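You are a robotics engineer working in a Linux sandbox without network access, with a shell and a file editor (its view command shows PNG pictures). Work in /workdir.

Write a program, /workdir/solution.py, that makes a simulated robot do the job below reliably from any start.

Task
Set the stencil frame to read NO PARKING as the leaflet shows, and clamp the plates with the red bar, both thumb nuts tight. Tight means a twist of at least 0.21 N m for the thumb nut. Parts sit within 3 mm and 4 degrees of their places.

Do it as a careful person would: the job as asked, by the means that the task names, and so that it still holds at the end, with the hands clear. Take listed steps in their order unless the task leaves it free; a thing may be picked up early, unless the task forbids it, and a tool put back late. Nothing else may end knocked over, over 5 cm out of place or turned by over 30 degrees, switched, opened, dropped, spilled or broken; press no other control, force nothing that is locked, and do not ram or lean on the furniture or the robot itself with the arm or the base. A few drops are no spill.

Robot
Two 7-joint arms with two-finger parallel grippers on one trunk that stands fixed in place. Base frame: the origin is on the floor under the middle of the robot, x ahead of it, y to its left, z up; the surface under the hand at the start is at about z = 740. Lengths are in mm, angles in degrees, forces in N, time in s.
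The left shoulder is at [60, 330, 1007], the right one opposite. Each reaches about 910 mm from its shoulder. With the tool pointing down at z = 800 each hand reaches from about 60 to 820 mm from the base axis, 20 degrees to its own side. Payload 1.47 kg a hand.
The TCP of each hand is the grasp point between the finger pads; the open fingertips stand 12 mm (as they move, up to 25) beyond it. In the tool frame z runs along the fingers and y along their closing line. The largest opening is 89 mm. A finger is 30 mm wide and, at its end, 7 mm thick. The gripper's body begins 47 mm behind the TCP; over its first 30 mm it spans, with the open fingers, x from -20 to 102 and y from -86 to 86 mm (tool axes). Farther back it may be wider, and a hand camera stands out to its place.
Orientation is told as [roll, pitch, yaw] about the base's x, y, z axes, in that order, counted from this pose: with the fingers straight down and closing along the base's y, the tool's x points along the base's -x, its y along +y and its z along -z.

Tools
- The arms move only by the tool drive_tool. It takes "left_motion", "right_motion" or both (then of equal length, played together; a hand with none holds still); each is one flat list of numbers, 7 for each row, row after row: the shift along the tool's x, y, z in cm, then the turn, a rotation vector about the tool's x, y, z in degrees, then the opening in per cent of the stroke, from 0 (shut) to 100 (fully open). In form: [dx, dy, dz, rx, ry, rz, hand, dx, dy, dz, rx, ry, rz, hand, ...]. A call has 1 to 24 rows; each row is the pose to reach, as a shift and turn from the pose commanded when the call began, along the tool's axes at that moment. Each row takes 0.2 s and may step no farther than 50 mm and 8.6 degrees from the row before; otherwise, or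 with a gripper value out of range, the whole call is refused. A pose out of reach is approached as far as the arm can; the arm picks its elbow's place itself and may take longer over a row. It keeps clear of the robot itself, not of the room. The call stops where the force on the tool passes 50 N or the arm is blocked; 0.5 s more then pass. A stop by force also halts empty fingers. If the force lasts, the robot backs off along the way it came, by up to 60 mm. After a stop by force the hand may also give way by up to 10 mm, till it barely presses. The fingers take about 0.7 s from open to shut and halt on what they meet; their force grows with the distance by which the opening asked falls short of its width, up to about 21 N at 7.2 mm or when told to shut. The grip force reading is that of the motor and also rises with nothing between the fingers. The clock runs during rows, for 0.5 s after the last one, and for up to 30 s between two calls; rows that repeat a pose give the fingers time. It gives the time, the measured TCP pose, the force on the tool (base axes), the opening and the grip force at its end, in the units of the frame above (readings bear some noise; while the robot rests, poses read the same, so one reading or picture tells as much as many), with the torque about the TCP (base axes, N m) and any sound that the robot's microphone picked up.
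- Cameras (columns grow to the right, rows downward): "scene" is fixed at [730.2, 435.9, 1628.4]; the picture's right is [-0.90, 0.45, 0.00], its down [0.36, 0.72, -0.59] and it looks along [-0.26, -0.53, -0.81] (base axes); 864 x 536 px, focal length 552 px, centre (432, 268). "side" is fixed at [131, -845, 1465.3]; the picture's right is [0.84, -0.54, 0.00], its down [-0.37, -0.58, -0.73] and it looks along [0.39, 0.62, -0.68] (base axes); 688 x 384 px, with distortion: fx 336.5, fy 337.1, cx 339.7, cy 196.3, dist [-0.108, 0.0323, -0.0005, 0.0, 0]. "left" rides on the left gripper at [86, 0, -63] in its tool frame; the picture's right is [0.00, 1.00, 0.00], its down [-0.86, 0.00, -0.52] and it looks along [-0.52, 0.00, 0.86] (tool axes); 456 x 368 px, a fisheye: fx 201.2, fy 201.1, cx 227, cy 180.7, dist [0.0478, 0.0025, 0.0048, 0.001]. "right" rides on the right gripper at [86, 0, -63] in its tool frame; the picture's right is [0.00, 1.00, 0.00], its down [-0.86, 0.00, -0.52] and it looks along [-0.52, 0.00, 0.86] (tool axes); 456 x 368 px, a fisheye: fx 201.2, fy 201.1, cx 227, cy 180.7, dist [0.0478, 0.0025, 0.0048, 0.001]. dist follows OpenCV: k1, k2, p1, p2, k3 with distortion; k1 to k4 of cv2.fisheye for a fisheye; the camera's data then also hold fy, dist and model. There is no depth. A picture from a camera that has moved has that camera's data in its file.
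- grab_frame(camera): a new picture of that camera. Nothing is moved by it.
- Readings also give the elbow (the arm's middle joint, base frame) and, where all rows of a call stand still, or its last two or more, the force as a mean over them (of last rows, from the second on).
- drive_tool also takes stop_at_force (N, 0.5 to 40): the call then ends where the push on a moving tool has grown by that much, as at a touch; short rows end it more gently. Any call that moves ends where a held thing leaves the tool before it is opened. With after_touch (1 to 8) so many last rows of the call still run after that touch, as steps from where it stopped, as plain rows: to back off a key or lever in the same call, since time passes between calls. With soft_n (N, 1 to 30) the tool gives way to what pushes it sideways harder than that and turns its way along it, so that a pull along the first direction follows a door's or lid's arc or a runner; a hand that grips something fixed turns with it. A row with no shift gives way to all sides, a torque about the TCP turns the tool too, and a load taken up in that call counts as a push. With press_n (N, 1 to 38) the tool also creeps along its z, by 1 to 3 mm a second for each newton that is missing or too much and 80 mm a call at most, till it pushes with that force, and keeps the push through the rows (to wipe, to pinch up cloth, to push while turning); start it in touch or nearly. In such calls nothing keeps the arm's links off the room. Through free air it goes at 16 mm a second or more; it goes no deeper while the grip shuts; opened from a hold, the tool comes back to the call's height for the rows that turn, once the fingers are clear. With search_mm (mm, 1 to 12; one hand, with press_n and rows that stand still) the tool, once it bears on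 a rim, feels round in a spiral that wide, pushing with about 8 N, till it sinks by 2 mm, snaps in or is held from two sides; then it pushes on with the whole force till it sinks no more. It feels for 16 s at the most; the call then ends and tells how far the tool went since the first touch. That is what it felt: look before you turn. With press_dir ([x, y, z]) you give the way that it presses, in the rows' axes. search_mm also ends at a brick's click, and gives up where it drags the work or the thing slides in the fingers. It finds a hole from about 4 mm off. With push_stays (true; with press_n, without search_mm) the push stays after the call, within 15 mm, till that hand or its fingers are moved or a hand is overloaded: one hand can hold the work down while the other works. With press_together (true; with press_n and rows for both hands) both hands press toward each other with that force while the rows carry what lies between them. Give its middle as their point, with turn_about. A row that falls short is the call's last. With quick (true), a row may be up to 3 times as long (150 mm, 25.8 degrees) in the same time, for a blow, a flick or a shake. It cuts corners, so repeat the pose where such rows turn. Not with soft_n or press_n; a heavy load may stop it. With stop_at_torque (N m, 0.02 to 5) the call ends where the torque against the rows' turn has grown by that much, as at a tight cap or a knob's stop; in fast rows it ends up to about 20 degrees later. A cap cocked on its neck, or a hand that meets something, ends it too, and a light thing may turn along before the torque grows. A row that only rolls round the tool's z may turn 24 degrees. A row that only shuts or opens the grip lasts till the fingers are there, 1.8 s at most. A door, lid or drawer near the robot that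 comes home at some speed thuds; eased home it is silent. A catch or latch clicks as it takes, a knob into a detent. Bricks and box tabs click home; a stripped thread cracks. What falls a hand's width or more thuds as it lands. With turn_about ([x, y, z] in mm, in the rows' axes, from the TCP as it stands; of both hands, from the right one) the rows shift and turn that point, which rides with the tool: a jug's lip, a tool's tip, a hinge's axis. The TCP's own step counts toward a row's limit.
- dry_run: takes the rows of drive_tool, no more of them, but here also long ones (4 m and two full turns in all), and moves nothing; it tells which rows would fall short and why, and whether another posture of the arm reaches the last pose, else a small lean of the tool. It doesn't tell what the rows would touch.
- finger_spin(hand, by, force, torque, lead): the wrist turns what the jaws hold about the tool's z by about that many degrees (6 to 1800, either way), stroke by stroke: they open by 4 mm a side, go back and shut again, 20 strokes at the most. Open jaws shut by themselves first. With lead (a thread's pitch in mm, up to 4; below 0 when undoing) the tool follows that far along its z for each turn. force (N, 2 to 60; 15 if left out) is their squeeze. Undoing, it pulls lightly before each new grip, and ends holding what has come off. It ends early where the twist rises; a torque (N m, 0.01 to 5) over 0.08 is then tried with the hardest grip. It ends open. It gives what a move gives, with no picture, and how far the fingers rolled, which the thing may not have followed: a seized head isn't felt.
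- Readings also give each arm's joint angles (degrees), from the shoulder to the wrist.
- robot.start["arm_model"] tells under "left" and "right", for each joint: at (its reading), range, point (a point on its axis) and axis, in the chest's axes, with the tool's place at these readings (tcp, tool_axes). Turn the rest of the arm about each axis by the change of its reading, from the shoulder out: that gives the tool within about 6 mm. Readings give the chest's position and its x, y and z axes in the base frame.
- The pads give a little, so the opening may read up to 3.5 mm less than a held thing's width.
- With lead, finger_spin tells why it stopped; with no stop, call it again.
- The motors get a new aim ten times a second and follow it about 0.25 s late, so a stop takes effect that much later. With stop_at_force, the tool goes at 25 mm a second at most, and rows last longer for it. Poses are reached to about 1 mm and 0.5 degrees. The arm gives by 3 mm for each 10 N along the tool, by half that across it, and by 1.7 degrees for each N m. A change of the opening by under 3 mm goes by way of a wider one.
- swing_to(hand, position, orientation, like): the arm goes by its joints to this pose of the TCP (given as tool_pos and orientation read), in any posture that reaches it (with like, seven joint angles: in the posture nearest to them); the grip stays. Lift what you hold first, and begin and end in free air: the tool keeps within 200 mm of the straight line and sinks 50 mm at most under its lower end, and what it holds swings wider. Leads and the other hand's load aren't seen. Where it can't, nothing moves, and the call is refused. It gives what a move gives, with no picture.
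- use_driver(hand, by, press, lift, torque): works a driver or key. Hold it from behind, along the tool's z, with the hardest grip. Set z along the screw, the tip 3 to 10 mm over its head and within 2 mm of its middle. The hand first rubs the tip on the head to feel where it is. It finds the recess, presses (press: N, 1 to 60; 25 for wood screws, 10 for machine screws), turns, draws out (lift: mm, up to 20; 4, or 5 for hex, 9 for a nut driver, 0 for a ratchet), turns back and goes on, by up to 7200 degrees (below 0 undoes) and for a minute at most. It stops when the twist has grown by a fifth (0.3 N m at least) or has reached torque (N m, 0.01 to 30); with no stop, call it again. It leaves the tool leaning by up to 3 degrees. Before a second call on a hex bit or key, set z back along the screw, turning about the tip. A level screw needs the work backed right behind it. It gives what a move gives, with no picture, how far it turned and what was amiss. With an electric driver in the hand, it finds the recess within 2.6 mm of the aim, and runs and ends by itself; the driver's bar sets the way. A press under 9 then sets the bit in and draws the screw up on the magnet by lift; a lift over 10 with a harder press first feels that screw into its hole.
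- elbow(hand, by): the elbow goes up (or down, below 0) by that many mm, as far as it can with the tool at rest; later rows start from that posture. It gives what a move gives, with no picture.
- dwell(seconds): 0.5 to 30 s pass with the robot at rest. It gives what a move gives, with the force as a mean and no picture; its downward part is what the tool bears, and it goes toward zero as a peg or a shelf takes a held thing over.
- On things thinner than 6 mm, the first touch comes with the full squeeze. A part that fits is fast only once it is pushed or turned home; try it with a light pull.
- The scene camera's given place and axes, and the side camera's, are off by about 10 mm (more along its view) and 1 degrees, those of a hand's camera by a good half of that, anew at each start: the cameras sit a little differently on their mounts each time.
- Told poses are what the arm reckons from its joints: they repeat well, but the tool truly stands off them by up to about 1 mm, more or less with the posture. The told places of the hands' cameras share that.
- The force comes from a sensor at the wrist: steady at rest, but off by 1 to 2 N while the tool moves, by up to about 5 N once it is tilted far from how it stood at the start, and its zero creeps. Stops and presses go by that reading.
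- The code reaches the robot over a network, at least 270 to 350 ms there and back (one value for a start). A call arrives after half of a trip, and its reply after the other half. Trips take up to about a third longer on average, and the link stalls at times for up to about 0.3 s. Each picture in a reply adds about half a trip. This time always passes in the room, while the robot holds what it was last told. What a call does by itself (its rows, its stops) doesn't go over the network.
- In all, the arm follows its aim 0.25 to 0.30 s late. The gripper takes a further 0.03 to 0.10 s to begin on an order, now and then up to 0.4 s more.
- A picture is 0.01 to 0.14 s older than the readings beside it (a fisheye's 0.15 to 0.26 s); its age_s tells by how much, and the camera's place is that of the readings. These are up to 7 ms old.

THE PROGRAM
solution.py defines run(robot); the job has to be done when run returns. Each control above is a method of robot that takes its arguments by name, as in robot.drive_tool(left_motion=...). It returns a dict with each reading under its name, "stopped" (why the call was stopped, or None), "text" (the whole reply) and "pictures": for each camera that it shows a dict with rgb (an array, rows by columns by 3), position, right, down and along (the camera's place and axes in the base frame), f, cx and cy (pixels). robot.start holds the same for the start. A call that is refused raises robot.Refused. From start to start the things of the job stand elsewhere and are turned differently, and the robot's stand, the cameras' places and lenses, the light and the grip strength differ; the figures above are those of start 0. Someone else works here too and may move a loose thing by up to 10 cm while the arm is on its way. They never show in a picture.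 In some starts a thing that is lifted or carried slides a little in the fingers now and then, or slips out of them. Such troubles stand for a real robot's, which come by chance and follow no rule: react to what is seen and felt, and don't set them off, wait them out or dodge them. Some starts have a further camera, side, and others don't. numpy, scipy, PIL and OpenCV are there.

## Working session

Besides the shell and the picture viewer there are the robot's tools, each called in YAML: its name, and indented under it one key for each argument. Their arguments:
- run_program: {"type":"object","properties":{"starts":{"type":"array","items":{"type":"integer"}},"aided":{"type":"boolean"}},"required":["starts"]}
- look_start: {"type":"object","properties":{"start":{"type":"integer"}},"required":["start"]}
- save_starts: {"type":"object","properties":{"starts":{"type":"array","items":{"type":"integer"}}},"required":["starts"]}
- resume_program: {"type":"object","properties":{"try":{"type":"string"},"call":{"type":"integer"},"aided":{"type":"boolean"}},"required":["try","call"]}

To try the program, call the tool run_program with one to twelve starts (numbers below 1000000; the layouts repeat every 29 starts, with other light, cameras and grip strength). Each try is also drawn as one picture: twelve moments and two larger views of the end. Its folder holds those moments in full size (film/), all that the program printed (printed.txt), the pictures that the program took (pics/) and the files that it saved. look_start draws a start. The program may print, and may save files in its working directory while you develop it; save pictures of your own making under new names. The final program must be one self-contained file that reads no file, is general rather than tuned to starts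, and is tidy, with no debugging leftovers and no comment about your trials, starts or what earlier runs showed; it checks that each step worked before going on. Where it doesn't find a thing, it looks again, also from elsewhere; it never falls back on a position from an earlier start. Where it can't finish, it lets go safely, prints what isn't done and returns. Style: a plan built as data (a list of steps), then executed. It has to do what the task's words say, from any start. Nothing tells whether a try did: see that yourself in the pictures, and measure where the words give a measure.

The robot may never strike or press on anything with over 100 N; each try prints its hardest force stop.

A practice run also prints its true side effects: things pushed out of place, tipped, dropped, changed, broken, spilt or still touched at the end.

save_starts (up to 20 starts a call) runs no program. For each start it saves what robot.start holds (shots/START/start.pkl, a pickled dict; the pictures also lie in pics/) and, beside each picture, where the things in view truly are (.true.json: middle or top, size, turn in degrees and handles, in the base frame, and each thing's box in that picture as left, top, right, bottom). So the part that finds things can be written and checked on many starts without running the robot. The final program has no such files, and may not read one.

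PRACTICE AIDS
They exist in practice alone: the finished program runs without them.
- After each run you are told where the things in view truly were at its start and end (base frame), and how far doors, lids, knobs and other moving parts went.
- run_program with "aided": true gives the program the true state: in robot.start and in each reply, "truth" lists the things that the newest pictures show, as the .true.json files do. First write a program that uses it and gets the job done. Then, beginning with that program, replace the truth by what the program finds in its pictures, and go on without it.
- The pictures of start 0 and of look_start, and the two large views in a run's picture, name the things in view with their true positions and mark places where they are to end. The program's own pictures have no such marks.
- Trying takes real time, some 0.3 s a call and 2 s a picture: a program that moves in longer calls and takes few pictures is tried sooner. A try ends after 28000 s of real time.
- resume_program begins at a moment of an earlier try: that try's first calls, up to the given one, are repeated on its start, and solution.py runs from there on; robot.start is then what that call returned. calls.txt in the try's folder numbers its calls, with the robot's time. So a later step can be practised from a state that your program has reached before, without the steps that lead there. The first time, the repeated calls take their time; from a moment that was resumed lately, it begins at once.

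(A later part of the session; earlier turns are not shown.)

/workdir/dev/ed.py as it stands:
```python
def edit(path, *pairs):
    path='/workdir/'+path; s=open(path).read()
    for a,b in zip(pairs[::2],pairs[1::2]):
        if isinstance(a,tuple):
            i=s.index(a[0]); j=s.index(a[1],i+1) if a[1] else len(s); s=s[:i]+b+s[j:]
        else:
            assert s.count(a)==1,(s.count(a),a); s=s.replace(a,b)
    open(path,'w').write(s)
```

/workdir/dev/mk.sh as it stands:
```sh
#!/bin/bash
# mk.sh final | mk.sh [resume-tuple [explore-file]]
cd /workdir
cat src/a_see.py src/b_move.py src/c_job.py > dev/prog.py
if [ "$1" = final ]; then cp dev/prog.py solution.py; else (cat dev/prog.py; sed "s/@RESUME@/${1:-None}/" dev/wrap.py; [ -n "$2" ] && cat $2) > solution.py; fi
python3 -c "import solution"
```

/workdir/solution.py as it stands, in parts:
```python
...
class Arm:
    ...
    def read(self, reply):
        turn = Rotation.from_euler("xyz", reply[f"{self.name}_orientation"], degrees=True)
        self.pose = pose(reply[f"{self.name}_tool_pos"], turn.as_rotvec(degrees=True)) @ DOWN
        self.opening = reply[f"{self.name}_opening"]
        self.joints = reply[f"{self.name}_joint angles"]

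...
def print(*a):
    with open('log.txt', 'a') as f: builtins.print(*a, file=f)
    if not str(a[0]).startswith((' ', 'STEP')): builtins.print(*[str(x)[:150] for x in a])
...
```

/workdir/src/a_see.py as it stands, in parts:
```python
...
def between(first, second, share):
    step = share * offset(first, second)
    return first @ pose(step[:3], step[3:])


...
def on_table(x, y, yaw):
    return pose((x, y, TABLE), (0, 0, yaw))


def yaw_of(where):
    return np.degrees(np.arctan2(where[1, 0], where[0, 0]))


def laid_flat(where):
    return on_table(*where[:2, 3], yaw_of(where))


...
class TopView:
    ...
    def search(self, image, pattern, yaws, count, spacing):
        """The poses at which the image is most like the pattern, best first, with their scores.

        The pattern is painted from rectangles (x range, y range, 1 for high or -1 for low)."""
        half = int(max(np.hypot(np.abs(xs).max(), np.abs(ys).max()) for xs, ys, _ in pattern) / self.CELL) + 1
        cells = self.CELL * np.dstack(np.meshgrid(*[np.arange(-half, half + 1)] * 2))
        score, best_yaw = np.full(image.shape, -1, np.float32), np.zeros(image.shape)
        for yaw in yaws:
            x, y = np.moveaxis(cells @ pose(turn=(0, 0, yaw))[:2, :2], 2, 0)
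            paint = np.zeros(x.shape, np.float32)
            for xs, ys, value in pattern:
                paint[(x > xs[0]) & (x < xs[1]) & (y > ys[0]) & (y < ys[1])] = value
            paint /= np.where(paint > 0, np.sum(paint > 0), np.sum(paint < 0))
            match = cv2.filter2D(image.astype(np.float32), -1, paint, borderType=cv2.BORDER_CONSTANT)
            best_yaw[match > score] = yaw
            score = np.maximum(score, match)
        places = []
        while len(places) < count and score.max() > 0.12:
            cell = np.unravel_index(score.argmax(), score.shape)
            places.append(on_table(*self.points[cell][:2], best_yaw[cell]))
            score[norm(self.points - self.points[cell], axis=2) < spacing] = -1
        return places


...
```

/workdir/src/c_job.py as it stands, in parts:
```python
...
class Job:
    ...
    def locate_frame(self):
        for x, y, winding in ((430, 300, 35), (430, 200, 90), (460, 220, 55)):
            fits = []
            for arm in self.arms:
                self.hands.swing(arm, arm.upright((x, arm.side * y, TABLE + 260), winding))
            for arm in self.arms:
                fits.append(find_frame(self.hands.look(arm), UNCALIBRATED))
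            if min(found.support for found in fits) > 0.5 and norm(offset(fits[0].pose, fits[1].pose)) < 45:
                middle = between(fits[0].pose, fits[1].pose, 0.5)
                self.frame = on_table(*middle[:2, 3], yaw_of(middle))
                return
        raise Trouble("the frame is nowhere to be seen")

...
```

```bash
cd /workdir/dev && python3 - <<'E'
from ed import edit
import os; os.chdir('/workdir')
edit('src/c_job.py', """                middle = between(fits[0].pose, fits[1].pose, 0.5)
                self.frame = on_table(*middle[:2, 3], yaw_of(middle))
""", """                self.frame = laid_flat(between(fits[0].pose, fits[1].pose, 0.5))
""")
edit('src/a_see.py', "most like the pattern, best first, with their scores.", "most like the pattern, best first.")
E
cd /workdir && dev/mk.sh final && python3 - <<'E'
import ast,re,collections
src=open('/workdir/solution.py').read(); t=ast.parse(src)
words=collections.Counter(re.findall(r'\w+',src))
names=set()
for n in ast.walk(t):
    if isinstance(n,(ast.FunctionDef,ast.ClassDef)): names.add(n.name)
    elif isinstance(n,ast.Name) and isinstance(n.ctx,ast.Store): names.add(n.id)
    elif isinstance(n,ast.alias): names.add(n.asname or n.name)
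    elif isinstance(n,ast.arg): names.add(n.arg)
    elif isinstance(n,ast.Attribute) and isinstance(n.ctx,ast.Store): names.add(n.attr)
print('once:',[n for n in names if words[n]<2])
for f in ast.walk(t):
    if isinstance(f,ast.FunctionDef):
        st={n.id for n in ast.walk(f) if isinstance(n,ast.Name) and isinstance(n.ctx,ast.Store)}|{a.arg for a in ast.walk(f) if isinstance(a,ast.arg)}
        ld={n.id for n in ast.walk(f) if isinstance(n,ast.Name) and isinstance(n.ctx,ast.Load)}
        u=st-ld-{'_','self'}
        if u: print(f.name,u)
print('triple blank',[src[:m.start()].count('\n') for m in re.finditer(r'\n\n\n\n',src)], 'trailing',len(re.findall(r' +\n',src)))
print([l for l in src.split('\n') if re.search(r'open\(|pickle|truth|print\(',l)])
E
wc -l solution.py; md5sum solution.py; cp -r src bak/src_033
```

```text
once: []
triple blank [] trailing 0
['            print(f"{title}: {trouble}")', '            print(f"letting go: {trouble}")', '            print("Not done:", "; ".join(title for title, *_ in PLAN[number:]))', '    print(f"The frame reads {TEXT} and is clamped.")']
1448 solution.py
9a286fec38b23ca3f36c0c3f3ef74278  solution.py
```

run_program:
  starts: [29000,29001,29002,29003,29004,29005,29006,29007,29008,29009,29010,29011]

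```text
start 29000: the program ran to its end; ended at 957 s after 287 calls; force stops 0; side effects: none; picture: runs/033_start29000/film.png
truly, at the start (base frame, mm): stencil frame middle [388.0, -145.0, 758.0], turned -92.0 degrees; letter n plate middle [511.0, 211.0, 750.0], turned 176.0 degrees; letter o plate middle [514.0, -256.0, 750.0], turned -91.0 degrees; blank plate middle [732.0, 123.0, 750.0], turned 80.0 degrees; letter p plate middle [354.0, 286.0, 750.0], turned -20.0 degrees; letter a plate middle [571.0, -357.0, 750.0], turned -94.0 degrees; letter r plate middle [589.0, 58.0, 750.0], turned 21.0 degrees; letter k plate middle [563.0, -85.0, 750.0], turned -85.0 degrees; letter i plate middle [392.0, -566.0, 750.0], turned -48.0 degrees; letter n plate middle [651.0, -470.0, 750.0], turned -1.0 degrees; letter g plate middle [521.0, -169.0, 750.0], turned 78.0 degrees; clamp bar middle [287.0, -134.0, 748.0], turned -92.0 degrees; thumb nut middle [234.0, 31.0, 749.0], turned 154.0 degrees; thumb nut middle [499.0, -520.0, 749.0], turned -150.0 degrees; leaflet middle [781.0, -164.0, 873.0], turned -80.0 degrees
truly, at the end (base frame, mm): stencil frame middle [385.0, -137.0, 758.0], turned -92.0 degrees; letter n plate middle [395.0, 93.0, 755.0], turned -93.0 degrees; letter o plate middle [393.0, 42.0, 755.0], turned -92.0 degrees; blank plate middle [390.0, -9.0, 755.0], turned -92.0 degrees; letter p plate middle [388.0, -60.0, 755.0], turned -92.0 degrees; letter a plate middle [386.0, -111.0, 755.0], turned -92.0 degrees; letter r plate middle [384.0, -162.0, 755.0], turned -93.0 degrees; letter k plate middle [382.0, -213.0, 755.0], turned -93.0 degrees; letter i plate middle [380.0, -264.0, 755.0], turned -92.0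 degrees; letter n plate middle [378.0, -315.0, 755.0], turned -92.0 degrees; letter g plate middle [376.0, -365.0, 755.0], turned -92.0 degrees; clamp bar middle [352.0, -135.0, 755.0], turned -92.0 degrees; thumb nut middle [362.0, 136.0, 772.0], turned 142.0 degrees; thumb nut middle [339.0, -406.0, 772.0], turned 133.0 degrees
The frame reads NO PARKING and is clamped.

start 29001: the program ran to its end; ended at 858 s after 281 calls; force stops 0; side effects: none; picture: runs/033_start29001/film.png
truly, at the start (base frame, mm): stencil frame middle [523.0, -92.0, 758.0], turned -91.0 degrees; letter n plate middle [710.0, 159.0, 750.0], turned -59.0 degrees; letter o plate middle [655.0, -238.0, 750.0], turned -76.0 degrees; blank plate middle [663.0, 46.0, 750.0], turned -100.0 degrees; letter p plate middle [514.0, 268.0, 750.0], turned -91.0 degrees; letter a plate middle [708.0, -355.0, 750.0], turned -99.0 degrees; letter r plate middle [692.0, 290.0, 750.0], turned 98.0 degrees; letter k plate middle [644.0, -44.0, 750.0], turned -85.0 degrees; letter i plate middle [417.0, -446.0, 750.0], turned -77.0 degrees; letter n plate middle [643.0, -515.0, 750.0], turned 134.0 degrees; letter g plate middle [668.0, -137.0, 750.0], turned -13.0 degrees; clamp bar middle [413.0, -13.0, 748.0], turned -95.0 degrees; thumb nut middle [328.0, -72.0, 749.0], turned -119.0 degrees; thumb nut middle [436.0, -530.0, 749.0], turned -41.0 degrees; leaflet middle [879.0, -155.0, 873.0], turned -87.0 degrees
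truly, at the end (base frame, mm): stencil frame middle [521.0, -93.0, 758.0], turned -91.0 degrees; letter n plate middle [525.0, 137.0, 755.0], turned -91.0 degrees; letter o plate middle [524.0, 86.0, 755.0], turned -91.0 degrees; blank plate middle [523.0, 35.0, 755.0], turned -91.0 degrees; letter p plate middle [523.0, -16.0, 755.0], turned -91.0 degrees; letter a plate middle [521.0, -67.0, 755.0], turned -91.0 degrees; letter r plate middle [521.0, -118.0, 755.0], turned -91.0 degrees; letter k plate middle [519.0, -169.0, 755.0], turned -91.0 degrees; letter i plate middle [519.0, -220.0, 755.0], turned -91.0 degrees; letter n plate middle [518.0, -272.0, 755.0], turned -91.0 degrees; letter g plate middle [517.0, -322.0, 755.0], turned -91.0 degrees; clamp bar middle [487.0, -93.0, 755.0], turned -91.0 degrees; thumb nut middle [491.0, 178.0, 772.0], turned -6.0 degrees; thumb nut middle [483.0, -363.0, 772.0], turned -71.0 degrees
The frame reads NO PARKING and is clamped.

start 29002: the program ran to its end; ended at 912 s after 296 calls; force stops 0; side effects: none; picture: runs/033_start29002/film.png
truly, at the start (base frame, mm): stencil frame middle [524.0, 24.0, 758.0], turned -90.0 degrees; letter n plate middle [646.0, 239.0, 750.0], turned -107.0 degrees; letter o plate middle [668.0, -105.0, 750.0], turned -87.0 degrees; blank plate middle [659.0, 89.0, 750.0], turned -95.0 degrees; letter p plate middle [379.0, 344.0, 750.0], turned 72.0 degrees; letter a plate middle [403.0, -433.0, 750.0], turned -176.0 degrees; letter r plate middle [758.0, 394.0, 750.0], turned -102.0 degrees; letter k plate middle [692.0, -209.0, 750.0], turned 139.0 degrees; letter i plate middle [511.0, -463.0, 750.0], turned 127.0 degrees; letter n plate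 middle [789.0, -332.0, 750.0], turned -29.0 degrees; letter g plate middle [671.0, -4.0, 750.0], turned 54.0 degrees; clamp bar middle [378.0, -1.0, 748.0], turned -86.0 degrees; thumb nut middle [528.0, 423.0, 749.0], turned -28.0 degrees; thumb nut middle [628.0, -336.0, 749.0], turned 52.0 degrees
truly, at the end (base frame, mm): stencil frame middle [521.0, 23.0, 758.0], turned -89.0 degrees; letter n plate middle [518.0, 252.0, 755.0], turned -89.0 degrees; letter o plate middle [518.0, 202.0, 755.0], turned -89.0 degrees; blank plate middle [520.0, 150.0, 755.0], turned -89.0 degrees; letter p plate middle [520.0, 100.0, 755.0], turned -89.0 degrees; letter a plate middle [521.0, 49.0, 755.0], turned -89.0 degrees; letter r plate middle [522.0, -2.0, 755.0], turned -89.0 degrees; letter k plate middle [522.0, -53.0, 755.0], turned -90.0 degrees; letter i plate middle [523.0, -104.0, 755.0], turned -89.0 degrees; letter n plate middle [524.0, -155.0, 755.0], turned -89.0 degrees; letter g plate middle [524.0, -206.0, 755.0], turned -89.0 degrees; clamp bar middle [488.0, 23.0, 755.0], turned -89.0 degrees; thumb nut middle [483.0, 294.0, 772.0], turned -144.0 degrees; thumb nut middle [491.0, -248.0, 772.0], turned -22.0 degrees
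The frame reads NO PARKING and is clamped.

start 29003: the program ran to its end; ended at 881 s after 280 calls; force stops 0; side effects: none; picture: runs/033_start29003/film.png
truly, at the start (base frame, mm): stencil frame middle [456.0, -68.0, 758.0], turned -91.0 degrees; letter n plate middle [728.0, 154.0, 750.0], turned -15.0 degrees; letter o plate middle [628.0, -27.0, 750.0], turned -127.0 degrees; blank plate middle [287.0, 64.0, 750.0], turned 3.0 degrees; letter p plate middle [368.0, 413.0, 750.0], turned -140.0 degrees; letter a plate middle [609.0, -263.0, 750.0], turned -98.0 degrees; letter r plate middle [527.0, 320.0, 750.0], turned 164.0 degrees; letter k plate middle [600.0, 111.0, 750.0], turned 18.0 degrees; letter i plate middle [522.0, -421.0, 750.0], turned -85.0 degrees; letter n plate middle [643.0, -381.0, 750.0], turned -89.0 degrees; letter g plate middle [608.0, -134.0, 750.0], turned 123.0 degrees; clamp bar middle [353.0, 4.0, 748.0], turned -88.0 degrees; thumb nut middle [301.0, 245.0, 749.0], turned -147.0 degrees; thumb nut middle [303.0, -446.0, 749.0], turned -46.0 degrees
truly, at the end (base frame, mm): stencil frame middle [455.0, -67.0, 758.0], turned -92.0 degrees; letter n plate middle [462.0, 162.0, 755.0], turned -92.0 degrees; letter o plate middle [460.0, 111.0, 755.0], turned -91.0 degrees; blank plate middle [459.0, 60.0, 755.0], turned -92.0 degrees; letter p plate middle [458.0, 9.0, 755.0], turned -91.0 degrees; letter a plate middle [456.0, -42.0, 755.0], turned -91.0 degrees; letter r plate middle [455.0, -93.0, 755.0], turned -92.0 degrees; letter k plate middle [454.0, -144.0, 755.0], turned -92.0 degrees; letter i plate middle [452.0, -194.0, 755.0], turned -91.0 degrees; letter n plate middle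 [451.0, -245.0, 755.0], turned -92.0 degrees; letter g plate middle [449.0, -296.0, 755.0], turned -92.0 degrees; clamp bar middle [421.0, -66.0, 755.0], turned -91.0 degrees; thumb nut middle [428.0, 205.0, 772.0], turned 126.0 degrees; thumb nut middle [414.0, -337.0, 772.0], turned 126.0 degrees
The frame reads NO PARKING and is clamped.

start 29004: the program ran to its end; ended at 872 s after 294 calls; force stops 0; side effects: none; picture: runs/033_start29004/film.png
truly, at the start (base frame, mm): stencil frame middle [516.0, -124.0, 758.0], turned -88.0 degrees; letter n plate middle [520.0, 331.0, 750.0], turned -108.0 degrees; letter o plate middle [661.0, -313.0, 750.0], turned -93.0 degrees; blank plate middle [654.0, -28.0, 750.0], turned -59.0 degrees; letter p plate middle [663.0, 228.0, 750.0], turned -114.0 degrees; letter a plate middle [686.0, -439.0, 750.0], turned -92.0 degrees; letter r plate middle [692.0, 85.0, 750.0], turned -54.0 degrees; letter k plate middle [655.0, -123.0, 750.0], turned -81.0 degrees; letter i plate middle [385.0, -485.0, 750.0], turned 119.0 degrees; letter n plate middle [631.0, -562.0, 750.0], turned -42.0 degrees; letter g plate middle [643.0, -202.0, 750.0], turned -89.0 degrees; clamp bar middle [421.0, -73.0, 748.0], turned -90.0 degrees; thumb nut middle [350.0, 3.0, 749.0], turned -17.0 degrees; thumb nut middle [539.0, -605.0, 749.0], turned 150.0 degrees
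truly, at the end (base frame, mm): stencil frame middle [513.0, -124.0, 758.0], turned -88.0 degrees; letter n plate middle [505.0, 105.0, 755.0], turned -88.0 degrees; letter o plate middle [508.0, 55.0, 755.0], turned -88.0 degrees; blank plate middle [509.0, 3.0, 755.0], turned -89.0 degrees; letter p plate middle [510.0, -47.0, 755.0], turned -88.0 degrees; letter a plate middle [512.0, -99.0, 755.0], turned -88.0 degrees; letter r plate middle [514.0, -150.0, 755.0], turned -88.0 degrees; letter k plate middle [516.0, -201.0, 755.0], turned -88.0 degrees; letter i plate middle [517.0, -252.0, 755.0], turned -88.0 degrees; letter n plate middle [519.0, -302.0, 755.0], turned -88.0 degrees; letter g plate middle [520.0, -353.0, 755.0], turned -88.0 degrees; clamp bar middle [479.0, -126.0, 755.0], turned -88.0 degrees; thumb nut middle [471.0, 145.0, 772.0], turned -69.0 degrees; thumb nut middle [487.0, -396.0, 772.0], turned -101.0 degrees
set plate 3, ' ': the part does not lie where it was seen
set plate 3, ' ': the part does not lie where it was seen
set plate 3, ' ': the part does not lie where it was seen
The frame reads NO PARKING and is clamped.

start 29005: the program ran to its end; ended at 879 s after 277 calls; force stops 0; side effects: none; picture: runs/033_start29005/film.png
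truly, at the start (base frame, mm): stencil frame middle [560.0, -144.0, 758.0], turned -89.0 degrees; letter n plate middle [716.0, 148.0, 750.0], turned 73.0 degrees; letter o plate middle [725.0, -298.0, 750.0], turned -75.0 degrees; blank plate middle [699.0, 25.0, 750.0], turned -61.0 degrees; letter p plate middle [576.0, 263.0, 750.0], turned 35.0 degrees; letter a plate middle [716.0, -400.0, 750.0], turned -73.0 degrees; letter r plate middle [701.0, 261.0, 750.0], turned 166.0 degrees; letter k plate middle [721.0, -86.0, 750.0], turned -100.0 degrees; letter i plate middle [621.0, -548.0, 750.0], turned -122.0 degrees; letter n plate middle [816.0, -427.0, 750.0], turned 164.0 degrees; letter g plate middle [727.0, -200.0, 750.0], turned -101.0 degrees; clamp bar middle [444.0, -77.0, 748.0], turned -89.0 degrees; thumb nut middle [498.0, 222.0, 749.0], turned 156.0 degrees; thumb nut middle [396.0, -284.0, 749.0], turned 75.0 degrees
truly, at the end (base frame, mm): stencil frame middle [559.0, -144.0, 758.0], turned -89.0 degrees; letter n plate middle [556.0, 85.0, 755.0], turned -89.0 degrees; letter o plate middle [557.0, 34.0, 755.0], turned -89.0 degrees; blank plate middle [558.0, -17.0, 755.0], turned -89.0 degrees; letter p plate middle [558.0, -68.0, 755.0], turned -89.0 degrees; letter a plate middle [558.0, -119.0, 755.0], turned -89.0 degrees; letter r plate middle [560.0, -170.0, 755.0], turned -89.0 degrees; letter k plate middle [560.0, -221.0, 755.0], turned -90.0 degrees; letter i plate middle [560.0, -272.0, 755.0], turned -89.0 degrees; letter n plate middle [562.0, -322.0, 755.0], turned -89.0 degrees; letter g plate middle [562.0, -373.0, 755.0], turned -89.0 degrees; clamp bar middle [525.0, -146.0, 755.0], turned -89.0 degrees; thumb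 nut middle [521.0, 126.0, 772.0], turned -147.0 degrees; thumb nut middle [529.0, -416.0, 772.0], turned -10.0 degrees
The frame reads NO PARKING and is clamped.

start 29006: the program ran to its end; ended at 944 s after 320 calls; force stops 0; side effects: none; picture: runs/033_start29006/film.png
truly, at the start (base frame, mm): stencil frame middle [514.0, 36.0, 758.0], turned -90.0 degrees; letter n plate middle [634.0, 270.0, 750.0], turned -108.0 degrees; letter o plate middle [655.0, -93.0, 750.0], turned -81.0 degrees; blank plate middle [685.0, 187.0, 750.0], turned -84.0 degrees; letter p plate middle [564.0, 438.0, 750.0], turned -164.0 degrees; letter a plate middle [679.0, -177.0, 750.0], turned -86.0 degrees; letter r plate middle [796.0, 326.0, 750.0], turned -24.0 degrees; letter k plate middle [655.0, 109.0, 750.0], turned -98.0 degrees; letter i plate middle [404.0, -375.0, 750.0], turned -37.0 degrees; letter n plate middle [728.0, -302.0, 750.0], turned 77.0 degrees; letter g plate middle [680.0, 26.0, 750.0], turned 84.0 degrees; clamp bar middle [383.0, 76.0, 748.0], turned -97.0 degrees; thumb nut middle [649.0, 441.0, 749.0], turned -85.0 degrees; thumb nut middle [606.0, -289.0, 749.0], turned 118.0 degrees
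truly, at the end (base frame, mm): stencil frame middle [510.0, 35.0, 758.0], turned -89.0 degrees; letter n plate middle [508.0, 265.0, 755.0], turned -89.0 degrees; letter o plate middle [508.0, 214.0, 755.0], turned -89.0 degrees; blank plate middle [509.0, 163.0, 755.0], turned -89.0 degrees; letter p plate middle [510.0, 112.0, 755.0], turned -89.0 degrees; letter a plate middle [510.0, 61.0, 755.0], turned -90.0 degrees; letter r plate middle [511.0, 10.0, 755.0], turned -89.0 degrees; letter k plate middle [512.0, -42.0, 755.0], turned -89.0 degrees; letter i plate middle [512.0, -92.0, 755.0], turned -89.0 degrees; letter n plate middle [513.0, -144.0, 755.0], turned -89.0 degrees; letter g plate middle [512.0, -194.0, 755.0], turned -89.0 degrees; clamp bar middle [477.0, 35.0, 755.0], turned -89.0 degrees; thumb nut middle [473.0, 306.0, 772.0], turned 178.0 degrees; thumb nut middle [479.0, -236.0, 772.0], turned 67.0 degrees
set plate 2, 'O': the fingers closed on nothing
set plate 2, 'O': the part does not lie where it was seen
The frame reads NO PARKING and is clamped.

start 29007: the program ran to its end; ended at 926 s after 289 calls; force stops 0; side effects: none; picture: runs/033_start29007/film.png
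truly, at the start (base frame, mm): stencil frame middle [408.0, -100.0, 758.0], turned -90.0 degrees; letter n plate middle [570.0, 114.0, 750.0], turned -90.0 degrees; letter o plate middle [530.0, -270.0, 750.0], turned 92.0 degrees; blank plate middle [564.0, 47.0, 750.0], turned -84.0 degrees; letter p plate middle [373.0, 304.0, 750.0], turned -60.0 degrees; letter a plate middle [588.0, -350.0, 750.0], turned 111.0 degrees; letter r plate middle [558.0, 291.0, 750.0], turned 17.0 degrees; letter k plate middle [540.0, -44.0, 750.0], turned 61.0 degrees; letter i plate middle [340.0, -552.0, 750.0], turned -97.0 degrees; letter n plate middle [525.0, -458.0, 750.0], turned -145.0 degrees; letter g plate middle [562.0, -147.0, 750.0], turned -122.0 degrees; clamp bar middle [272.0, -129.0, 748.0], turned 82.0 degrees; thumb nut middle [617.0, 185.0, 749.0], turned -112.0 degrees; thumb nut middle [294.0, -470.0, 749.0], turned 112.0 degrees; leaflet middle [777.0, -216.0, 873.0], turned -92.0 degrees
truly, at the end (base frame, mm): stencil frame middle [407.0, -101.0, 758.0], turned -90.0 degrees; letter n plate middle [407.0, 129.0, 755.0], turned -90.0 degrees; letter o plate middle [407.0, 78.0, 755.0], turned -90.0 degrees; blank plate middle [408.0, 26.0, 755.0], turned -90.0 degrees; letter p plate middle [408.0, -24.0, 755.0], turned -90.0 degrees; letter a plate middle [407.0, -75.0, 755.0], turned -90.0 degrees; letter r plate middle [408.0, -126.0, 755.0], turned -90.0 degrees; letter k plate middle [407.0, -177.0, 755.0], turned -90.0 degrees; letter i plate middle [408.0, -228.0, 755.0], turned -90.0 degrees; letter n plate middle [408.0, -279.0, 755.0], turned -90.0 degrees; letter g plate middle [407.0, -330.0, 755.0], turned -90.0 degrees; clamp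 bar middle [374.0, -101.0, 755.0], turned 90.0 degrees; thumb nut middle [373.0, 170.0, 772.0], turned 149.0 degrees; thumb nut middle [373.0, -372.0, 772.0], turned 99.0 degrees
set plate 1, 'N': the move was stopped: stopped in row 3 (left hand): the held thing left the tool; the commanded pose is now the measured one
letting go: the move was stopped: stopped in row 1 (left hand): the held thing left the tool; the commanded pose is now the measured one
set plate 1, 'N': the part does not lie where it was seen
The frame reads NO PARKING and is clamped.

start 29008: the program ran to its end; ended at 865 s after 284 calls; force stops 0; side effects: none; picture: runs/033_start29008/film.png
truly, at the start (base frame, mm): stencil frame middle [491.0, 16.0, 758.0], turned -89.0 degrees; letter n plate middle [539.0, 458.0, 750.0], turned -29.0 degrees; letter o plate middle [654.0, -144.0, 750.0], turned 97.0 degrees; blank plate middle [668.0, 209.0, 750.0], turned -116.0 degrees; letter p plate middle [511.0, 353.0, 750.0], turned -89.0 degrees; letter a plate middle [722.0, -339.0, 750.0], turned -145.0 degrees; letter r plate middle [655.0, 315.0, 750.0], turned 37.0 degrees; letter k plate middle [617.0, 63.0, 750.0], turned -93.0 degrees; letter i plate middle [485.0, -398.0, 750.0], turned 12.0 degrees; letter n plate middle [629.0, -354.0, 750.0], turned -172.0 degrees; letter g plate middle [633.0, -39.0, 750.0], turned 112.0 degrees; clamp bar middle [329.0, 117.0, 748.0], turned 90.0 degrees; thumb nut middle [384.0, 75.0, 749.0], turned 128.0 degrees; thumb nut middle [650.0, -213.0, 749.0], turned 12.0 degrees
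truly, at the end (base frame, mm): stencil frame middle [486.0, 15.0, 758.0], turned -89.0 degrees; letter n plate middle [482.0, 245.0, 755.0], turned -89.0 degrees; letter o plate middle [483.0, 194.0, 755.0], turned -89.0 degrees; blank plate middle [484.0, 143.0, 755.0], turned -89.0 degrees; letter p plate middle [485.0, 92.0, 755.0], turned -89.0 degrees; letter a plate middle [485.0, 41.0, 755.0], turned -89.0 degrees; letter r plate middle [487.0, -10.0, 755.0], turned -89.0 degrees; letter k plate middle [488.0, -61.0, 755.0], turned -89.0 degrees; letter i plate middle [489.0, -112.0, 755.0], turned -89.0 degrees; letter n plate middle [490.0, -163.0, 755.0], turned -89.0 degrees; letter g plate middle [491.0, -214.0, 755.0], turned -89.0 degrees; clamp bar middle [453.0, 14.0, 755.0], turned 91.0 degrees; thumb nut middle [447.0, 286.0, 772.0], turned 76.0 degrees; thumb nut middle [457.0, -256.0, 772.0], turned -52.0 degrees
The frame reads NO PARKING and is clamped.

start 29009: the program ran to its end; ended at 852 s after 284 calls; force stops 0; side effects: none; picture: runs/033_start29009/film.png
truly, at the start (base frame, mm): stencil frame middle [471.0, -35.0, 758.0], turned -87.0 degrees; letter n plate middle [641.0, 92.0, 750.0], turned -105.0 degrees; letter o plate middle [606.0, -221.0, 750.0], turned -74.0 degrees; blank plate middle [665.0, 325.0, 750.0], turned 72.0 degrees; letter p plate middle [422.0, 360.0, 750.0], turned -2.0 degrees; letter a plate middle [724.0, -318.0, 750.0], turned -115.0 degrees; letter r plate middle [629.0, 209.0, 750.0], turned -111.0 degrees; letter k plate middle [635.0, 5.0, 750.0], turned -87.0 degrees; letter i plate middle [395.0, -464.0, 750.0], turned 24.0 degrees; letter n plate middle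 [764.0, -442.0, 750.0], turned 82.0 degrees; letter g plate middle [611.0, -70.0, 750.0], turned -82.0 degrees; clamp bar middle [361.0, -24.0, 748.0], turned 93.0 degrees; thumb nut middle [513.0, 419.0, 749.0], turned 32.0 degrees; thumb nut middle [486.0, -407.0, 749.0], turned -153.0 degrees; leaflet middle [831.0, 19.0, 873.0], turned -83.0 degrees
truly, at the end (base frame, mm): stencil frame middle [470.0, -35.0, 758.0], turned -87.0 degrees; letter n plate middle [458.0, 194.0, 755.0], turned -87.0 degrees; letter o plate middle [461.0, 143.0, 755.0], turned -87.0 degrees; blank plate middle [464.0, 92.0, 755.0], turned -87.0 degrees; letter p plate middle [466.0, 41.0, 755.0], turned -87.0 degrees; letter a plate middle [469.0, -10.0, 755.0], turned -87.0 degrees; letter r plate middle [472.0, -60.0, 755.0], turned -87.0 degrees; letter k plate middle [475.0, -111.0, 755.0], turned -87.0 degrees; letter i plate middle [478.0, -162.0, 755.0], turned -87.0 degrees; letter n plate middle [481.0, -212.0, 755.0], turned -87.0 degrees; letter g plate middle [483.0, -264.0, 755.0], turned -87.0 degrees; clamp bar middle [437.0, -37.0, 755.0], turned 93.0 degrees; thumb nut middle [422.0, 234.0, 772.0], turned -85.0 degrees; thumb nut middle [451.0, -307.0, 772.0], turned 167.0 degrees
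set plate 3, ' ': the part does not lie where it was seen
The frame reads NO PARKING and is clamped.

start 29010: the program ran to its end; ended at 934 s after 310 calls; force stops 0; side effects: none; picture: runs/033_start29010/film.png
truly, at the start (base frame, mm): stencil frame middle [565.0, -68.0, 758.0], turned -89.0 degrees; letter n plate middle [736.0, 187.0, 750.0], turned -94.0 degrees; letter o plate middle [723.0, -223.0, 750.0], turned 54.0 degrees; blank plate middle [728.0, 106.0, 750.0], turned -94.0 degrees; letter p plate middle [774.0, 325.0, 750.0], turned 143.0 degrees; letter a plate middle [841.0, -387.0, 750.0], turned 22.0 degrees; letter r plate middle [592.0, 325.0, 750.0], turned -168.0 degrees; letter k plate middle [757.0, 1.0, 750.0], turned 175.0 degrees; letter i plate middle [522.0, -448.0, 750.0], turned -105.0 degrees; letter n plate middle [692.0, -349.0, 750.0], turned -88.0 degrees; letter g plate middle [736.0, -104.0, 750.0], turned -90.0 degrees; clamp bar middle [454.0, -56.0, 748.0], turned -93.0 degrees; thumb nut middle [486.0, 270.0, 749.0], turned 32.0 degrees; thumb nut middle [681.0, -411.0, 749.0], turned -129.0 degrees
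truly, at the end (base frame, mm): stencil frame middle [564.0, -68.0, 758.0], turned -89.0 degrees; letter n plate middle [560.0, 162.0, 755.0], turned -89.0 degrees; letter o plate middle [561.0, 110.0, 755.0], turned -89.0 degrees; blank plate middle [562.0, 60.0, 755.0], turned -89.0 degrees; letter p plate middle [563.0, 8.0, 755.0], turned -89.0 degrees; letter a plate middle [564.0, -43.0, 755.0], turned -89.0 degrees; letter r plate middle [564.0, -94.0, 755.0], turned -89.0 degrees; letter k plate middle [566.0, -144.0, 755.0], turned -89.0 degrees; letter i plate middle [567.0, -195.0, 755.0], turned -89.0 degrees; letter n plate middle [568.0, -246.0, 755.0], turned -89.0 degrees; letter g plate middle [569.0, -297.0, 755.0], turned -89.0 degrees; clamp bar middle [531.0, -69.0, 755.0], turned -89.0 degrees; thumb nut middle [525.0, 202.0, 772.0], turned -42.0 degrees; thumb nut middle [535.0, -340.0, 772.0], turned 166.0 degrees
The frame reads NO PARKING and is clamped.

start 29011: the program ran to its end; ended at 843 s after 274 calls; force stops 0; side effects: none; picture: runs/033_start29011/film.png
truly, at the start (base frame, mm): stencil frame middle [512.0, 73.0, 758.0], turned -88.0 degrees; letter n plate middle [666.0, 292.0, 750.0], turned -111.0 degrees; letter o plate middle [652.0, -144.0, 750.0], turned -36.0 degrees; blank plate middle [666.0, 194.0, 750.0], turned -65.0 degrees; letter p plate middle [557.0, 480.0, 750.0], turned 41.0 degrees; letter a plate middle [546.0, -318.0, 750.0], turned 125.0 degrees; letter r plate middle [680.0, 429.0, 750.0], turned -30.0 degrees; letter k plate middle [673.0, 109.0, 750.0], turned -98.0 degrees; letter i plate middle [739.0, -315.0, 750.0], turned -58.0 degrees; letter n plate middle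 [526.0, -433.0, 750.0], turned 115.0 degrees; letter g plate middle [656.0, 11.0, 750.0], turned -112.0 degrees; clamp bar middle [394.0, 128.0, 748.0], turned -92.0 degrees; thumb nut middle [505.0, 398.0, 749.0], turned -95.0 degrees; thumb nut middle [389.0, -230.0, 749.0], turned 7.0 degrees
truly, at the end (base frame, mm): stencil frame middle [511.0, 73.0, 758.0], turned -88.0 degrees; letter n plate middle [503.0, 302.0, 755.0], turned -88.0 degrees; letter o plate middle [504.0, 250.0, 755.0], turned -88.0 degrees; blank plate middle [506.0, 200.0, 755.0], turned -88.0 degrees; letter p plate middle [508.0, 149.0, 755.0], turned -88.0 degrees; letter a plate middle [510.0, 98.0, 755.0], turned -88.0 degrees; letter r plate middle [512.0, 47.0, 755.0], turned -88.0 degrees; letter k plate middle [514.0, -3.0, 755.0], turned -88.0 degrees; letter i plate middle [515.0, -55.0, 755.0], turned -88.0 degrees; letter n plate middle [517.0, -105.0, 755.0], turned -88.0 degrees; letter g plate middle [519.0, -156.0, 755.0], turned -88.0 degrees; clamp bar middle [477.0, 72.0, 755.0], turned -88.0 degrees; thumb nut middle [467.0, 342.0, 772.0], turned 173.0 degrees; thumb nut middle [487.0, -199.0, 772.0], turned 141.0 degrees
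The frame reads NO PARKING and is clamped.
```

View /workdir/runs/033_start29007/film.png

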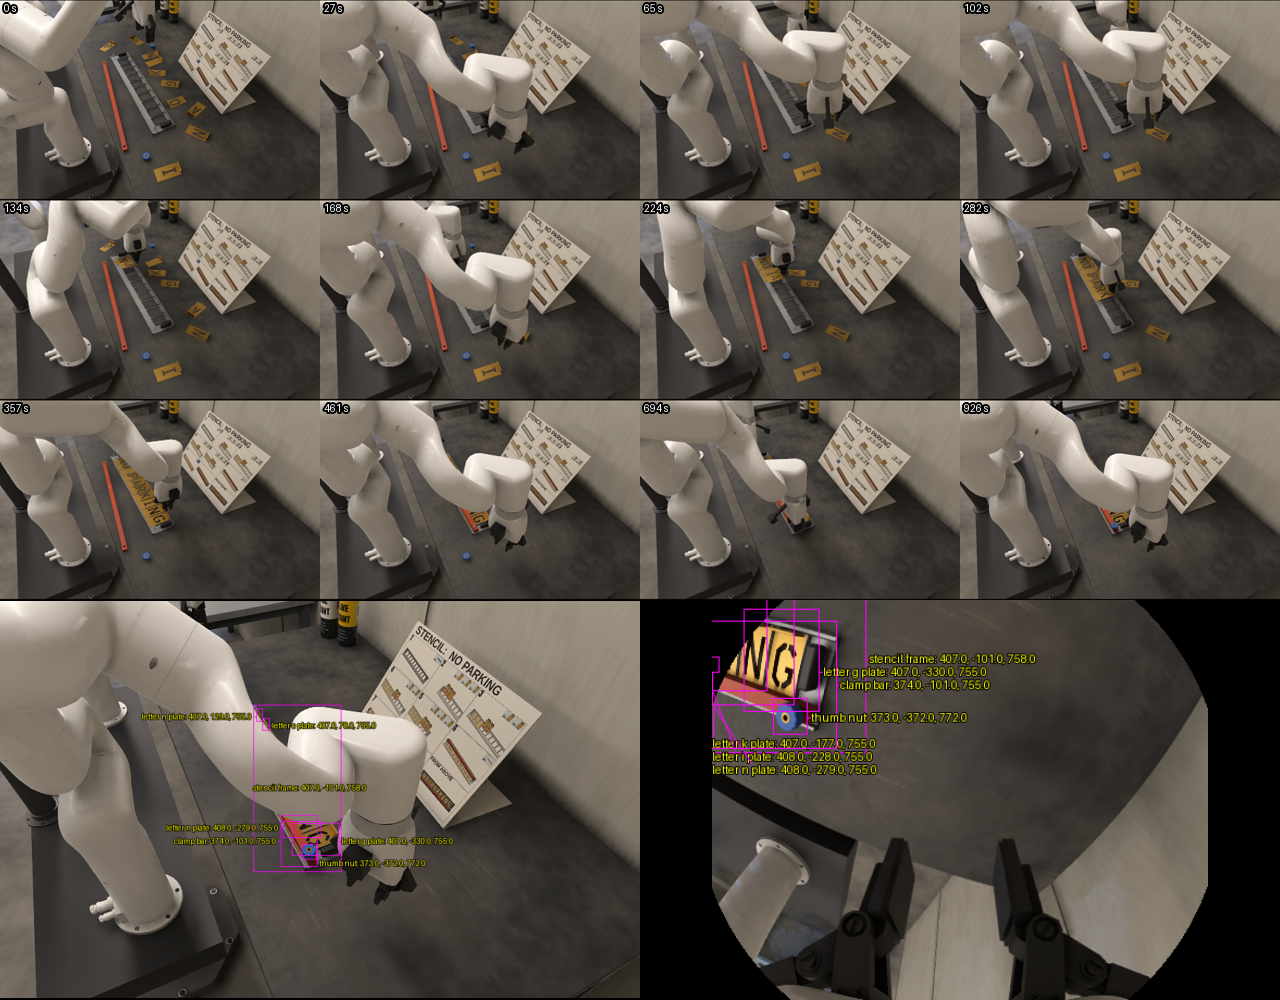

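```bash
cd /workdir && ls runs/033_start29007; tail -32 runs/033_start29007/calls.txt | cut -c1-220
```

```text
calls.txt
film
film.png
pics
printed.txt
solution.py
258 770.6 s drive_tool
259 770.9 s grab_frame
260 773.7 s drive_tool
261 810.2 s finger_spin
262 811.4 s drive_tool
263 814.1 s drive_tool
264 814.5 s grab_frame
265 816.0 s drive_tool
266 816.3 s grab_frame
267 818.9 s drive_tool
268 831.2 s finger_spin
269 832.4 s drive_tool
270 833.9 s drive_tool
271 834.2 s grab_frame
272 835.8 s drive_tool
273 836.1 s grab_frame
274 838.9 s drive_tool
275 892.5 s finger_spin
276 893.8 s drive_tool
277 897.7 s drive_tool
278 898.0 s grab_frame
279 899.5 s drive_tool
280 899.9 s grab_frame
281 902.6 s drive_tool
282 914.8 s finger_spin
283 916.0 s drive_tool
284 917.5 s drive_tool
285 917.9 s grab_frame
286 919.6 s drive_tool
287 922.2 s drive_tool
288 923.7 s drive_tool
289 925.8 s drive_tool
```

```bash
cd /workdir && for d in runs/033_*; do echo -n "$(basename $d): "; awk '{if($4=="finger_spin")printf "%.0f ",$2-p; p=$2; n=$1} END{print " last call",n}' $d/calls.txt; done; ls dev/x*.py; grep -l stop_at_torque dev/*.py; grep -hE "finge|TEXT" runs/031_start1185/log.txt | tail -8 | cut -c1-420
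```

```text
033_start29000: 30 53 20 30 53 62 40 15 14 12 65  last call 287
033_start29001: 29 52 52 30 53 61 17 13 13 12  last call 281
033_start29002: 29 53 40 30 61 59 27 14 12 12  last call 296
033_start29003: 30 61 41 29 61 62 15 17 12 12 12  last call 280
033_start29004: 29 52 40 29 52 52 17 18 13 14 12 12  last call 294
033_start29005: 29 52 51 29 51 58 35 12 12 14  last call 277
033_start29006: 29 52 41 29 52 60 17 12 15 12 12  last call 320
033_start29007: 29 61 40 29 53 59 36 12 54 12  last call 289
033_start29008: 30 52 39 30 52 60 35 12 16 12  last call 284
033_start29009: 29 61 50 30 60 60 17 12 12 12  last call 284
033_start29010: 29 52 40 30 52 60 26 12 12 12  last call 310
033_start29011: 30 54 41 29 62 60 15 27 13 13 12  last call 274
dev/x1.py
dev/x2.py
dev/x3.py
dev/x4.py
dev/x5.py
  c250 t783.5 finge turn_nut>spin l [454.7, 129.7, 794.0] [0.1, -0.2, 104.2] F[-0.5, -1.1, -0.3] T[0.15, -0.08, 0.0] o41.0/0.0 q[  0  14  27 134 -11  35 -41] STOP the twist at the wrist rose to the torque asked for
   TEXT fingers rolled: 222.0 | strokes: 4 | stopped: the twist at the wrist rose to the torque asked for
  c257 t806.9 finge turn_nut>spin r [468.3, -412.0, 793.1] [0.0, 0.0, 157.8] F[0.7, -0.3, -0.8] T[0.05, 0.07, 0.02] o42.5/0.1 q[  0   8 -11 140   3  32   9] STOP the twist at the wrist rose to the torque asked for
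   TEXT fingers rolled: 18.0 | strokes: 2 | stopped: the twist at the wrist rose to the torque asked for
  c264 t828.0 finge turn_nut>spin l [453.9, 129.5, 793.3] [0.1, -0.1, 160.0] F[-0.7, -0.9, -0.2] T[0.13, -0.1, 0.01] o42.5/0.0 q[  5  13  22 134  -8  34  13] STOP the twist at the wrist rose to the torque asked for
   TEXT fingers rolled: 16.0 | strokes: 2 | stopped: the twist at the wrist rose to the torque asked for
  c271 t847.3 finge turn_nut>spin r [468.7, -412.4, 792.8] [0.0, 0.1, -174.7] F[0.8, -0.2, -1.0] T[0.06, 0.09, 0.01] o41.0/0.1 q[ -1   8 -10 140   3  32 -19] STOP the twist at the wrist rose to the torque asked for
   TEXT fingers rolled: 1.0 | strokes: 2 | stopped: the twist at the wrist rose to the torque asked for
```

```bash
cd /workdir && cp solution.py bak/final_033.py && grep finger_spin runs/033_start29000/calls.txt | tail -4; grep finger_spin runs/033_start29007/calls.txt | tail -4; cat > dev/meas.py <<'E'
import numpy as np
def run(robot):
    s = robot.start
    print([l for l in s['text'].split('\n') if not l.startswith(('left_', 'right_', 'chest'))])
    h = min(('left', 'right'), key=lambda h: s[h + '_tool_pos'][2])
    print(h, s[h + '_tool_pos'], s[h + '_orientation'], s[h + '_torque'])
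    d = lambda rows: robot.drive_tool(**{h + '_motion': list(np.ravel(rows).astype(float))})
    robot.grab_frame(camera=h)
    r = d([[0] * 7] * 5); print('grip', r[h + '_opening'], r[h + '_torque'], r[h + '_wrist_force'])
    out = []
    for k in range(10):
        r = d([[0, 0, 0, 0, 0, 1.0, 0]] * 3); out.append((r[h + '_orientation'][2], r[h + '_torque'][2]))
    print(out)
    d([[0] * 6 + [50]] * 4)
    robot.grab_frame(camera=h)
E
cp dev/meas.py solution.py
```

```text
257 822.9 s finger_spin
265 846.5 s finger_spin
272 867.2 s finger_spin
279 940.7 s finger_spin
261 810.2 s finger_spin
268 831.2 s finger_spin
275 892.5 s finger_spin
282 914.8 s finger_spin
```

resume_program:
  try: "033_start29000"
  call: 279

```text
start 29000: the program ran to its end; ended at 962 s after 14 calls; force stops 0; side effects: none; picture: runs/034_start29000/film.png
truly, at the start (base frame, mm): stencil frame middle [388.0, -145.0, 758.0], turned -92.0 degrees; letter n plate middle [511.0, 211.0, 750.0], turned 176.0 degrees; letter o plate middle [514.0, -256.0, 750.0], turned -91.0 degrees; blank plate middle [732.0, 123.0, 750.0], turned 80.0 degrees; letter p plate middle [354.0, 286.0, 750.0], turned -20.0 degrees; letter a plate middle [571.0, -357.0, 750.0], turned -94.0 degrees; letter r plate middle [589.0, 58.0, 750.0], turned 21.0 degrees; letter k plate middle [563.0, -85.0, 750.0], turned -85.0 degrees; letter i plate middle [392.0, -566.0, 750.0], turned -48.0 degrees; letter n plate middle [651.0, -470.0, 750.0], turned -1.0 degrees; letter g plate middle [521.0, -169.0, 750.0], turned 78.0 degrees; clamp bar middle [287.0, -134.0, 748.0], turned -92.0 degrees; thumb nut middle [234.0, 31.0, 749.0], turned 154.0 degrees; thumb nut middle [499.0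, -520.0, 749.0], turned -150.0 degrees; leaflet middle [781.0, -164.0, 873.0], turned -80.0 degrees
truly, at the end (base frame, mm): stencil frame middle [385.0, -137.0, 758.0], turned -92.0 degrees; letter n plate middle [395.0, 93.0, 755.0], turned -93.0 degrees; letter o plate middle [393.0, 42.0, 755.0], turned -92.0 degrees; blank plate middle [390.0, -9.0, 755.0], turned -92.0 degrees; letter p plate middle [388.0, -60.0, 755.0], turned -92.0 degrees; letter a plate middle [386.0, -111.0, 755.0], turned -92.0 degrees; letter r plate middle [384.0, -162.0, 755.0], turned -93.0 degrees; letter k plate middle [382.0, -213.0, 755.0], turned -93.0 degrees; letter i plate middle [380.0, -264.0, 755.0], turned -92.0 degrees; letter n plate middle [378.0, -315.0, 755.0], turned -92.0 degrees; letter g plate middle [376.0, -365.0, 755.0], turned -92.0 degrees; clamp bar middle [352.0, -135.0, 755.0], turned -92.0 degrees; thumb nut middle [362.0, 136.0, 772.0], turned 142.0 degrees; thumb nut middle [339.0, -406.0, 772.0], turned 132.0 degrees
['clock: 940.7', 'fingers rolled: 404.0', 'strokes: 9', 'stopped: the twist at the wrist rose to the torque asked for']
right [339.6, -405.3, 794.3] [0.0, -0.1, 73.1] [-0.05, -0.04, -0.02]
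grip 28.1 [-0.05, 0.1, 0.05] [-0.3, -0.1, -0.3]
[(72.4, 0.12), (71.3, 0.16), (70.5, 0.06), (69.4, 0.1), (68.5, 0.12), (67.3, 0.11), (66.4, 0.11), (65.5, 0.1), (64.2, 0.08), (63.3, 0.08)]
```

resume_program:
  try: "033_start29007"
  call: 275

```text
start 29007: the program ran to its end; ended at 912 s after 14 calls; force stops 0; side effects: none; picture: runs/035_start29007/film.png
truly, at the start (base frame, mm): stencil frame middle [408.0, -100.0, 758.0], turned -90.0 degrees; letter n plate middle [570.0, 114.0, 750.0], turned -90.0 degrees; letter o plate middle [530.0, -270.0, 750.0], turned 92.0 degrees; blank plate middle [564.0, 47.0, 750.0], turned -84.0 degrees; letter p plate middle [373.0, 304.0, 750.0], turned -60.0 degrees; letter a plate middle [588.0, -350.0, 750.0], turned 111.0 degrees; letter r plate middle [558.0, 291.0, 750.0], turned 17.0 degrees; letter k plate middle [540.0, -44.0, 750.0], turned 61.0 degrees; letter i plate middle [340.0, -552.0, 750.0], turned -97.0 degrees; letter n plate middle [525.0, -458.0, 750.0], turned -145.0 degrees; letter g plate middle [562.0, -147.0, 750.0], turned -122.0 degrees; clamp bar middle [272.0, -129.0, 748.0], turned 82.0 degrees; thumb nut middle [617.0, 185.0, 749.0], turned -112.0 degrees; thumb nut middle [294.0, -470.0, 749.0], turned 112.0 degrees; leaflet middle [777.0, -216.0, 873.0], turned -92.0 degrees
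truly, at the end (base frame, mm): stencil frame middle [407.0, -101.0, 758.0], turned -90.0 degrees; letter n plate middle [407.0, 129.0, 755.0], turned -90.0 degrees; letter o plate middle [407.0, 78.0, 755.0], turned -90.0 degrees; blank plate middle [408.0, 26.0, 755.0], turned -90.0 degrees; letter p plate middle [408.0, -24.0, 755.0], turned -90.0 degrees; letter a plate middle [407.0, -75.0, 755.0], turned -90.0 degrees; letter r plate middle [408.0, -126.0, 755.0], turned -90.0 degrees; letter k plate middle [407.0, -177.0, 755.0], turned -90.0 degrees; letter i plate middle [408.0, -228.0, 755.0], turned -90.0 degrees; letter n plate middle [408.0, -279.0, 755.0], turned -90.0 degrees; letter g plate middle [407.0, -330.0, 755.0], turned -90.0 degrees; clamp bar middle [374.0, -101.0, 755.0], turned 90.0 degrees; thumb nut middle [373.0, 170.0, 772.0], turned 146.0 degrees; thumb nut middle [373.0, -372.0, 772.0], turned 101.0 degrees; leaflet middle [777.0, -216.0, 873.0], turned -92.0 degrees
['clock: 892.5', 'fingers rolled: 412.0', 'strokes: 7', 'stopped: the twist at the wrist rose to the torque asked for']
left [373.7, 170.1, 793.2] [-0.2, -0.3, -81.6] [-0.13, -0.04, -0.01]
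grip 27.6 [-0.12, -0.01, 0.01] [-0.2, 0.6, 0.2]
[(-82.0, 0.32), (-83.2, 0.23), (-84.0, 0.21), (-85.2, 0.2), (-86.1, 0.23), (-87.0, 0.25), (-88.2, 0.22), (-89.1, 0.2), (-90.4, 0.19), (-91.1, 0.14)]
```

```bash
cd /workdir && cat > dev/meas2.py <<'E'
import numpy as np
def run(robot):
    s = robot.start
    h = min(('left', 'right'), key=lambda h: s[h + '_tool_pos'][2])
    for k in range(3):
        r = robot.finger_spin(hand=h, by=200, torque=0.23)
        print([l for l in r['text'].split('\n') if not l.startswith(('left_', 'right_', 'chest'))], r[h+'_orientation'], r[h+'_tool_pos'])
E
cp dev/meas2.py solution.py
```

```text
(no output)
```

resume_program:
  try: "033_start29000"
  call: 279

```text
start 29000: the program ran to its end; ended at 978 s after 3 calls; force stops 0; side effects: none; picture: runs/036_start29000/film.png
truly, at the start (base frame, mm): stencil frame middle [388.0, -145.0, 758.0], turned -92.0 degrees; letter n plate middle [511.0, 211.0, 750.0], turned 176.0 degrees; letter o plate middle [514.0, -256.0, 750.0], turned -91.0 degrees; blank plate middle [732.0, 123.0, 750.0], turned 80.0 degrees; letter p plate middle [354.0, 286.0, 750.0], turned -20.0 degrees; letter a plate middle [571.0, -357.0, 750.0], turned -94.0 degrees; letter r plate middle [589.0, 58.0, 750.0], turned 21.0 degrees; letter k plate middle [563.0, -85.0, 750.0], turned -85.0 degrees; letter i plate middle [392.0, -566.0, 750.0], turned -48.0 degrees; letter n plate middle [651.0, -470.0, 750.0], turned -1.0 degrees; letter g plate middle [521.0, -169.0, 750.0], turned 78.0 degrees; clamp bar middle [287.0, -134.0, 748.0], turned -92.0 degrees; thumb nut middle [234.0, 31.0, 749.0], turned 154.0 degrees; thumb nut middle [499.0, -520.0, 749.0], turned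 -150.0 degrees; leaflet middle [781.0, -164.0, 873.0], turned -80.0 degrees
truly, at the end (base frame, mm): stencil frame middle [384.0, -137.0, 758.0], turned -92.0 degrees; letter n plate middle [395.0, 93.0, 755.0], turned -93.0 degrees; letter o plate middle [393.0, 42.0, 755.0], turned -92.0 degrees; blank plate middle [390.0, -9.0, 755.0], turned -92.0 degrees; letter p plate middle [388.0, -60.0, 755.0], turned -92.0 degrees; letter a plate middle [386.0, -111.0, 755.0], turned -92.0 degrees; letter r plate middle [383.0, -162.0, 755.0], turned -93.0 degrees; letter k plate middle [382.0, -213.0, 755.0], turned -93.0 degrees; letter i plate middle [380.0, -264.0, 755.0], turned -92.0 degrees; letter n plate middle [377.0, -315.0, 755.0], turned -92.0 degrees; letter g plate middle [375.0, -365.0, 755.0], turned -93.0 degrees; clamp bar middle [352.0, -135.0, 755.0], turned -93.0 degrees; thumb nut middle [362.0, 136.0, 772.0], turned 142.0 degrees; thumb nut middle [339.0, -406.0, 772.0], turned 132.0 degrees
['clock: 953.8', 'fingers rolled: 1.0', 'strokes: 2', 'stopped: the twist at the wrist rose to the torque asked for'] [0.0, -0.1, 57.4] [339.6, -405.6, 794.4]
['clock: 965.9', 'fingers rolled: 0.0', 'strokes: 2', 'stopped: the twist at the wrist rose to the torque asked for'] [0.0, -0.1, 55.8] [339.8, -405.4, 794.4]
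['clock: 977.9', 'fingers rolled: 1.0', 'strokes: 2', 'stopped: the twist at the wrist rose to the torque asked for'] [0.1, -0.1, 55.3] [339.1, -405.7, 794.4]
```

```bash
cd /workdir && dev/mk.sh final && md5sum solution.py bak/final_033.py
```

```text
9a286fec38b23ca3f36c0c3f3ef74278  solution.py
9a286fec38b23ca3f36c0c3f3ef74278  bak/final_033.py
```

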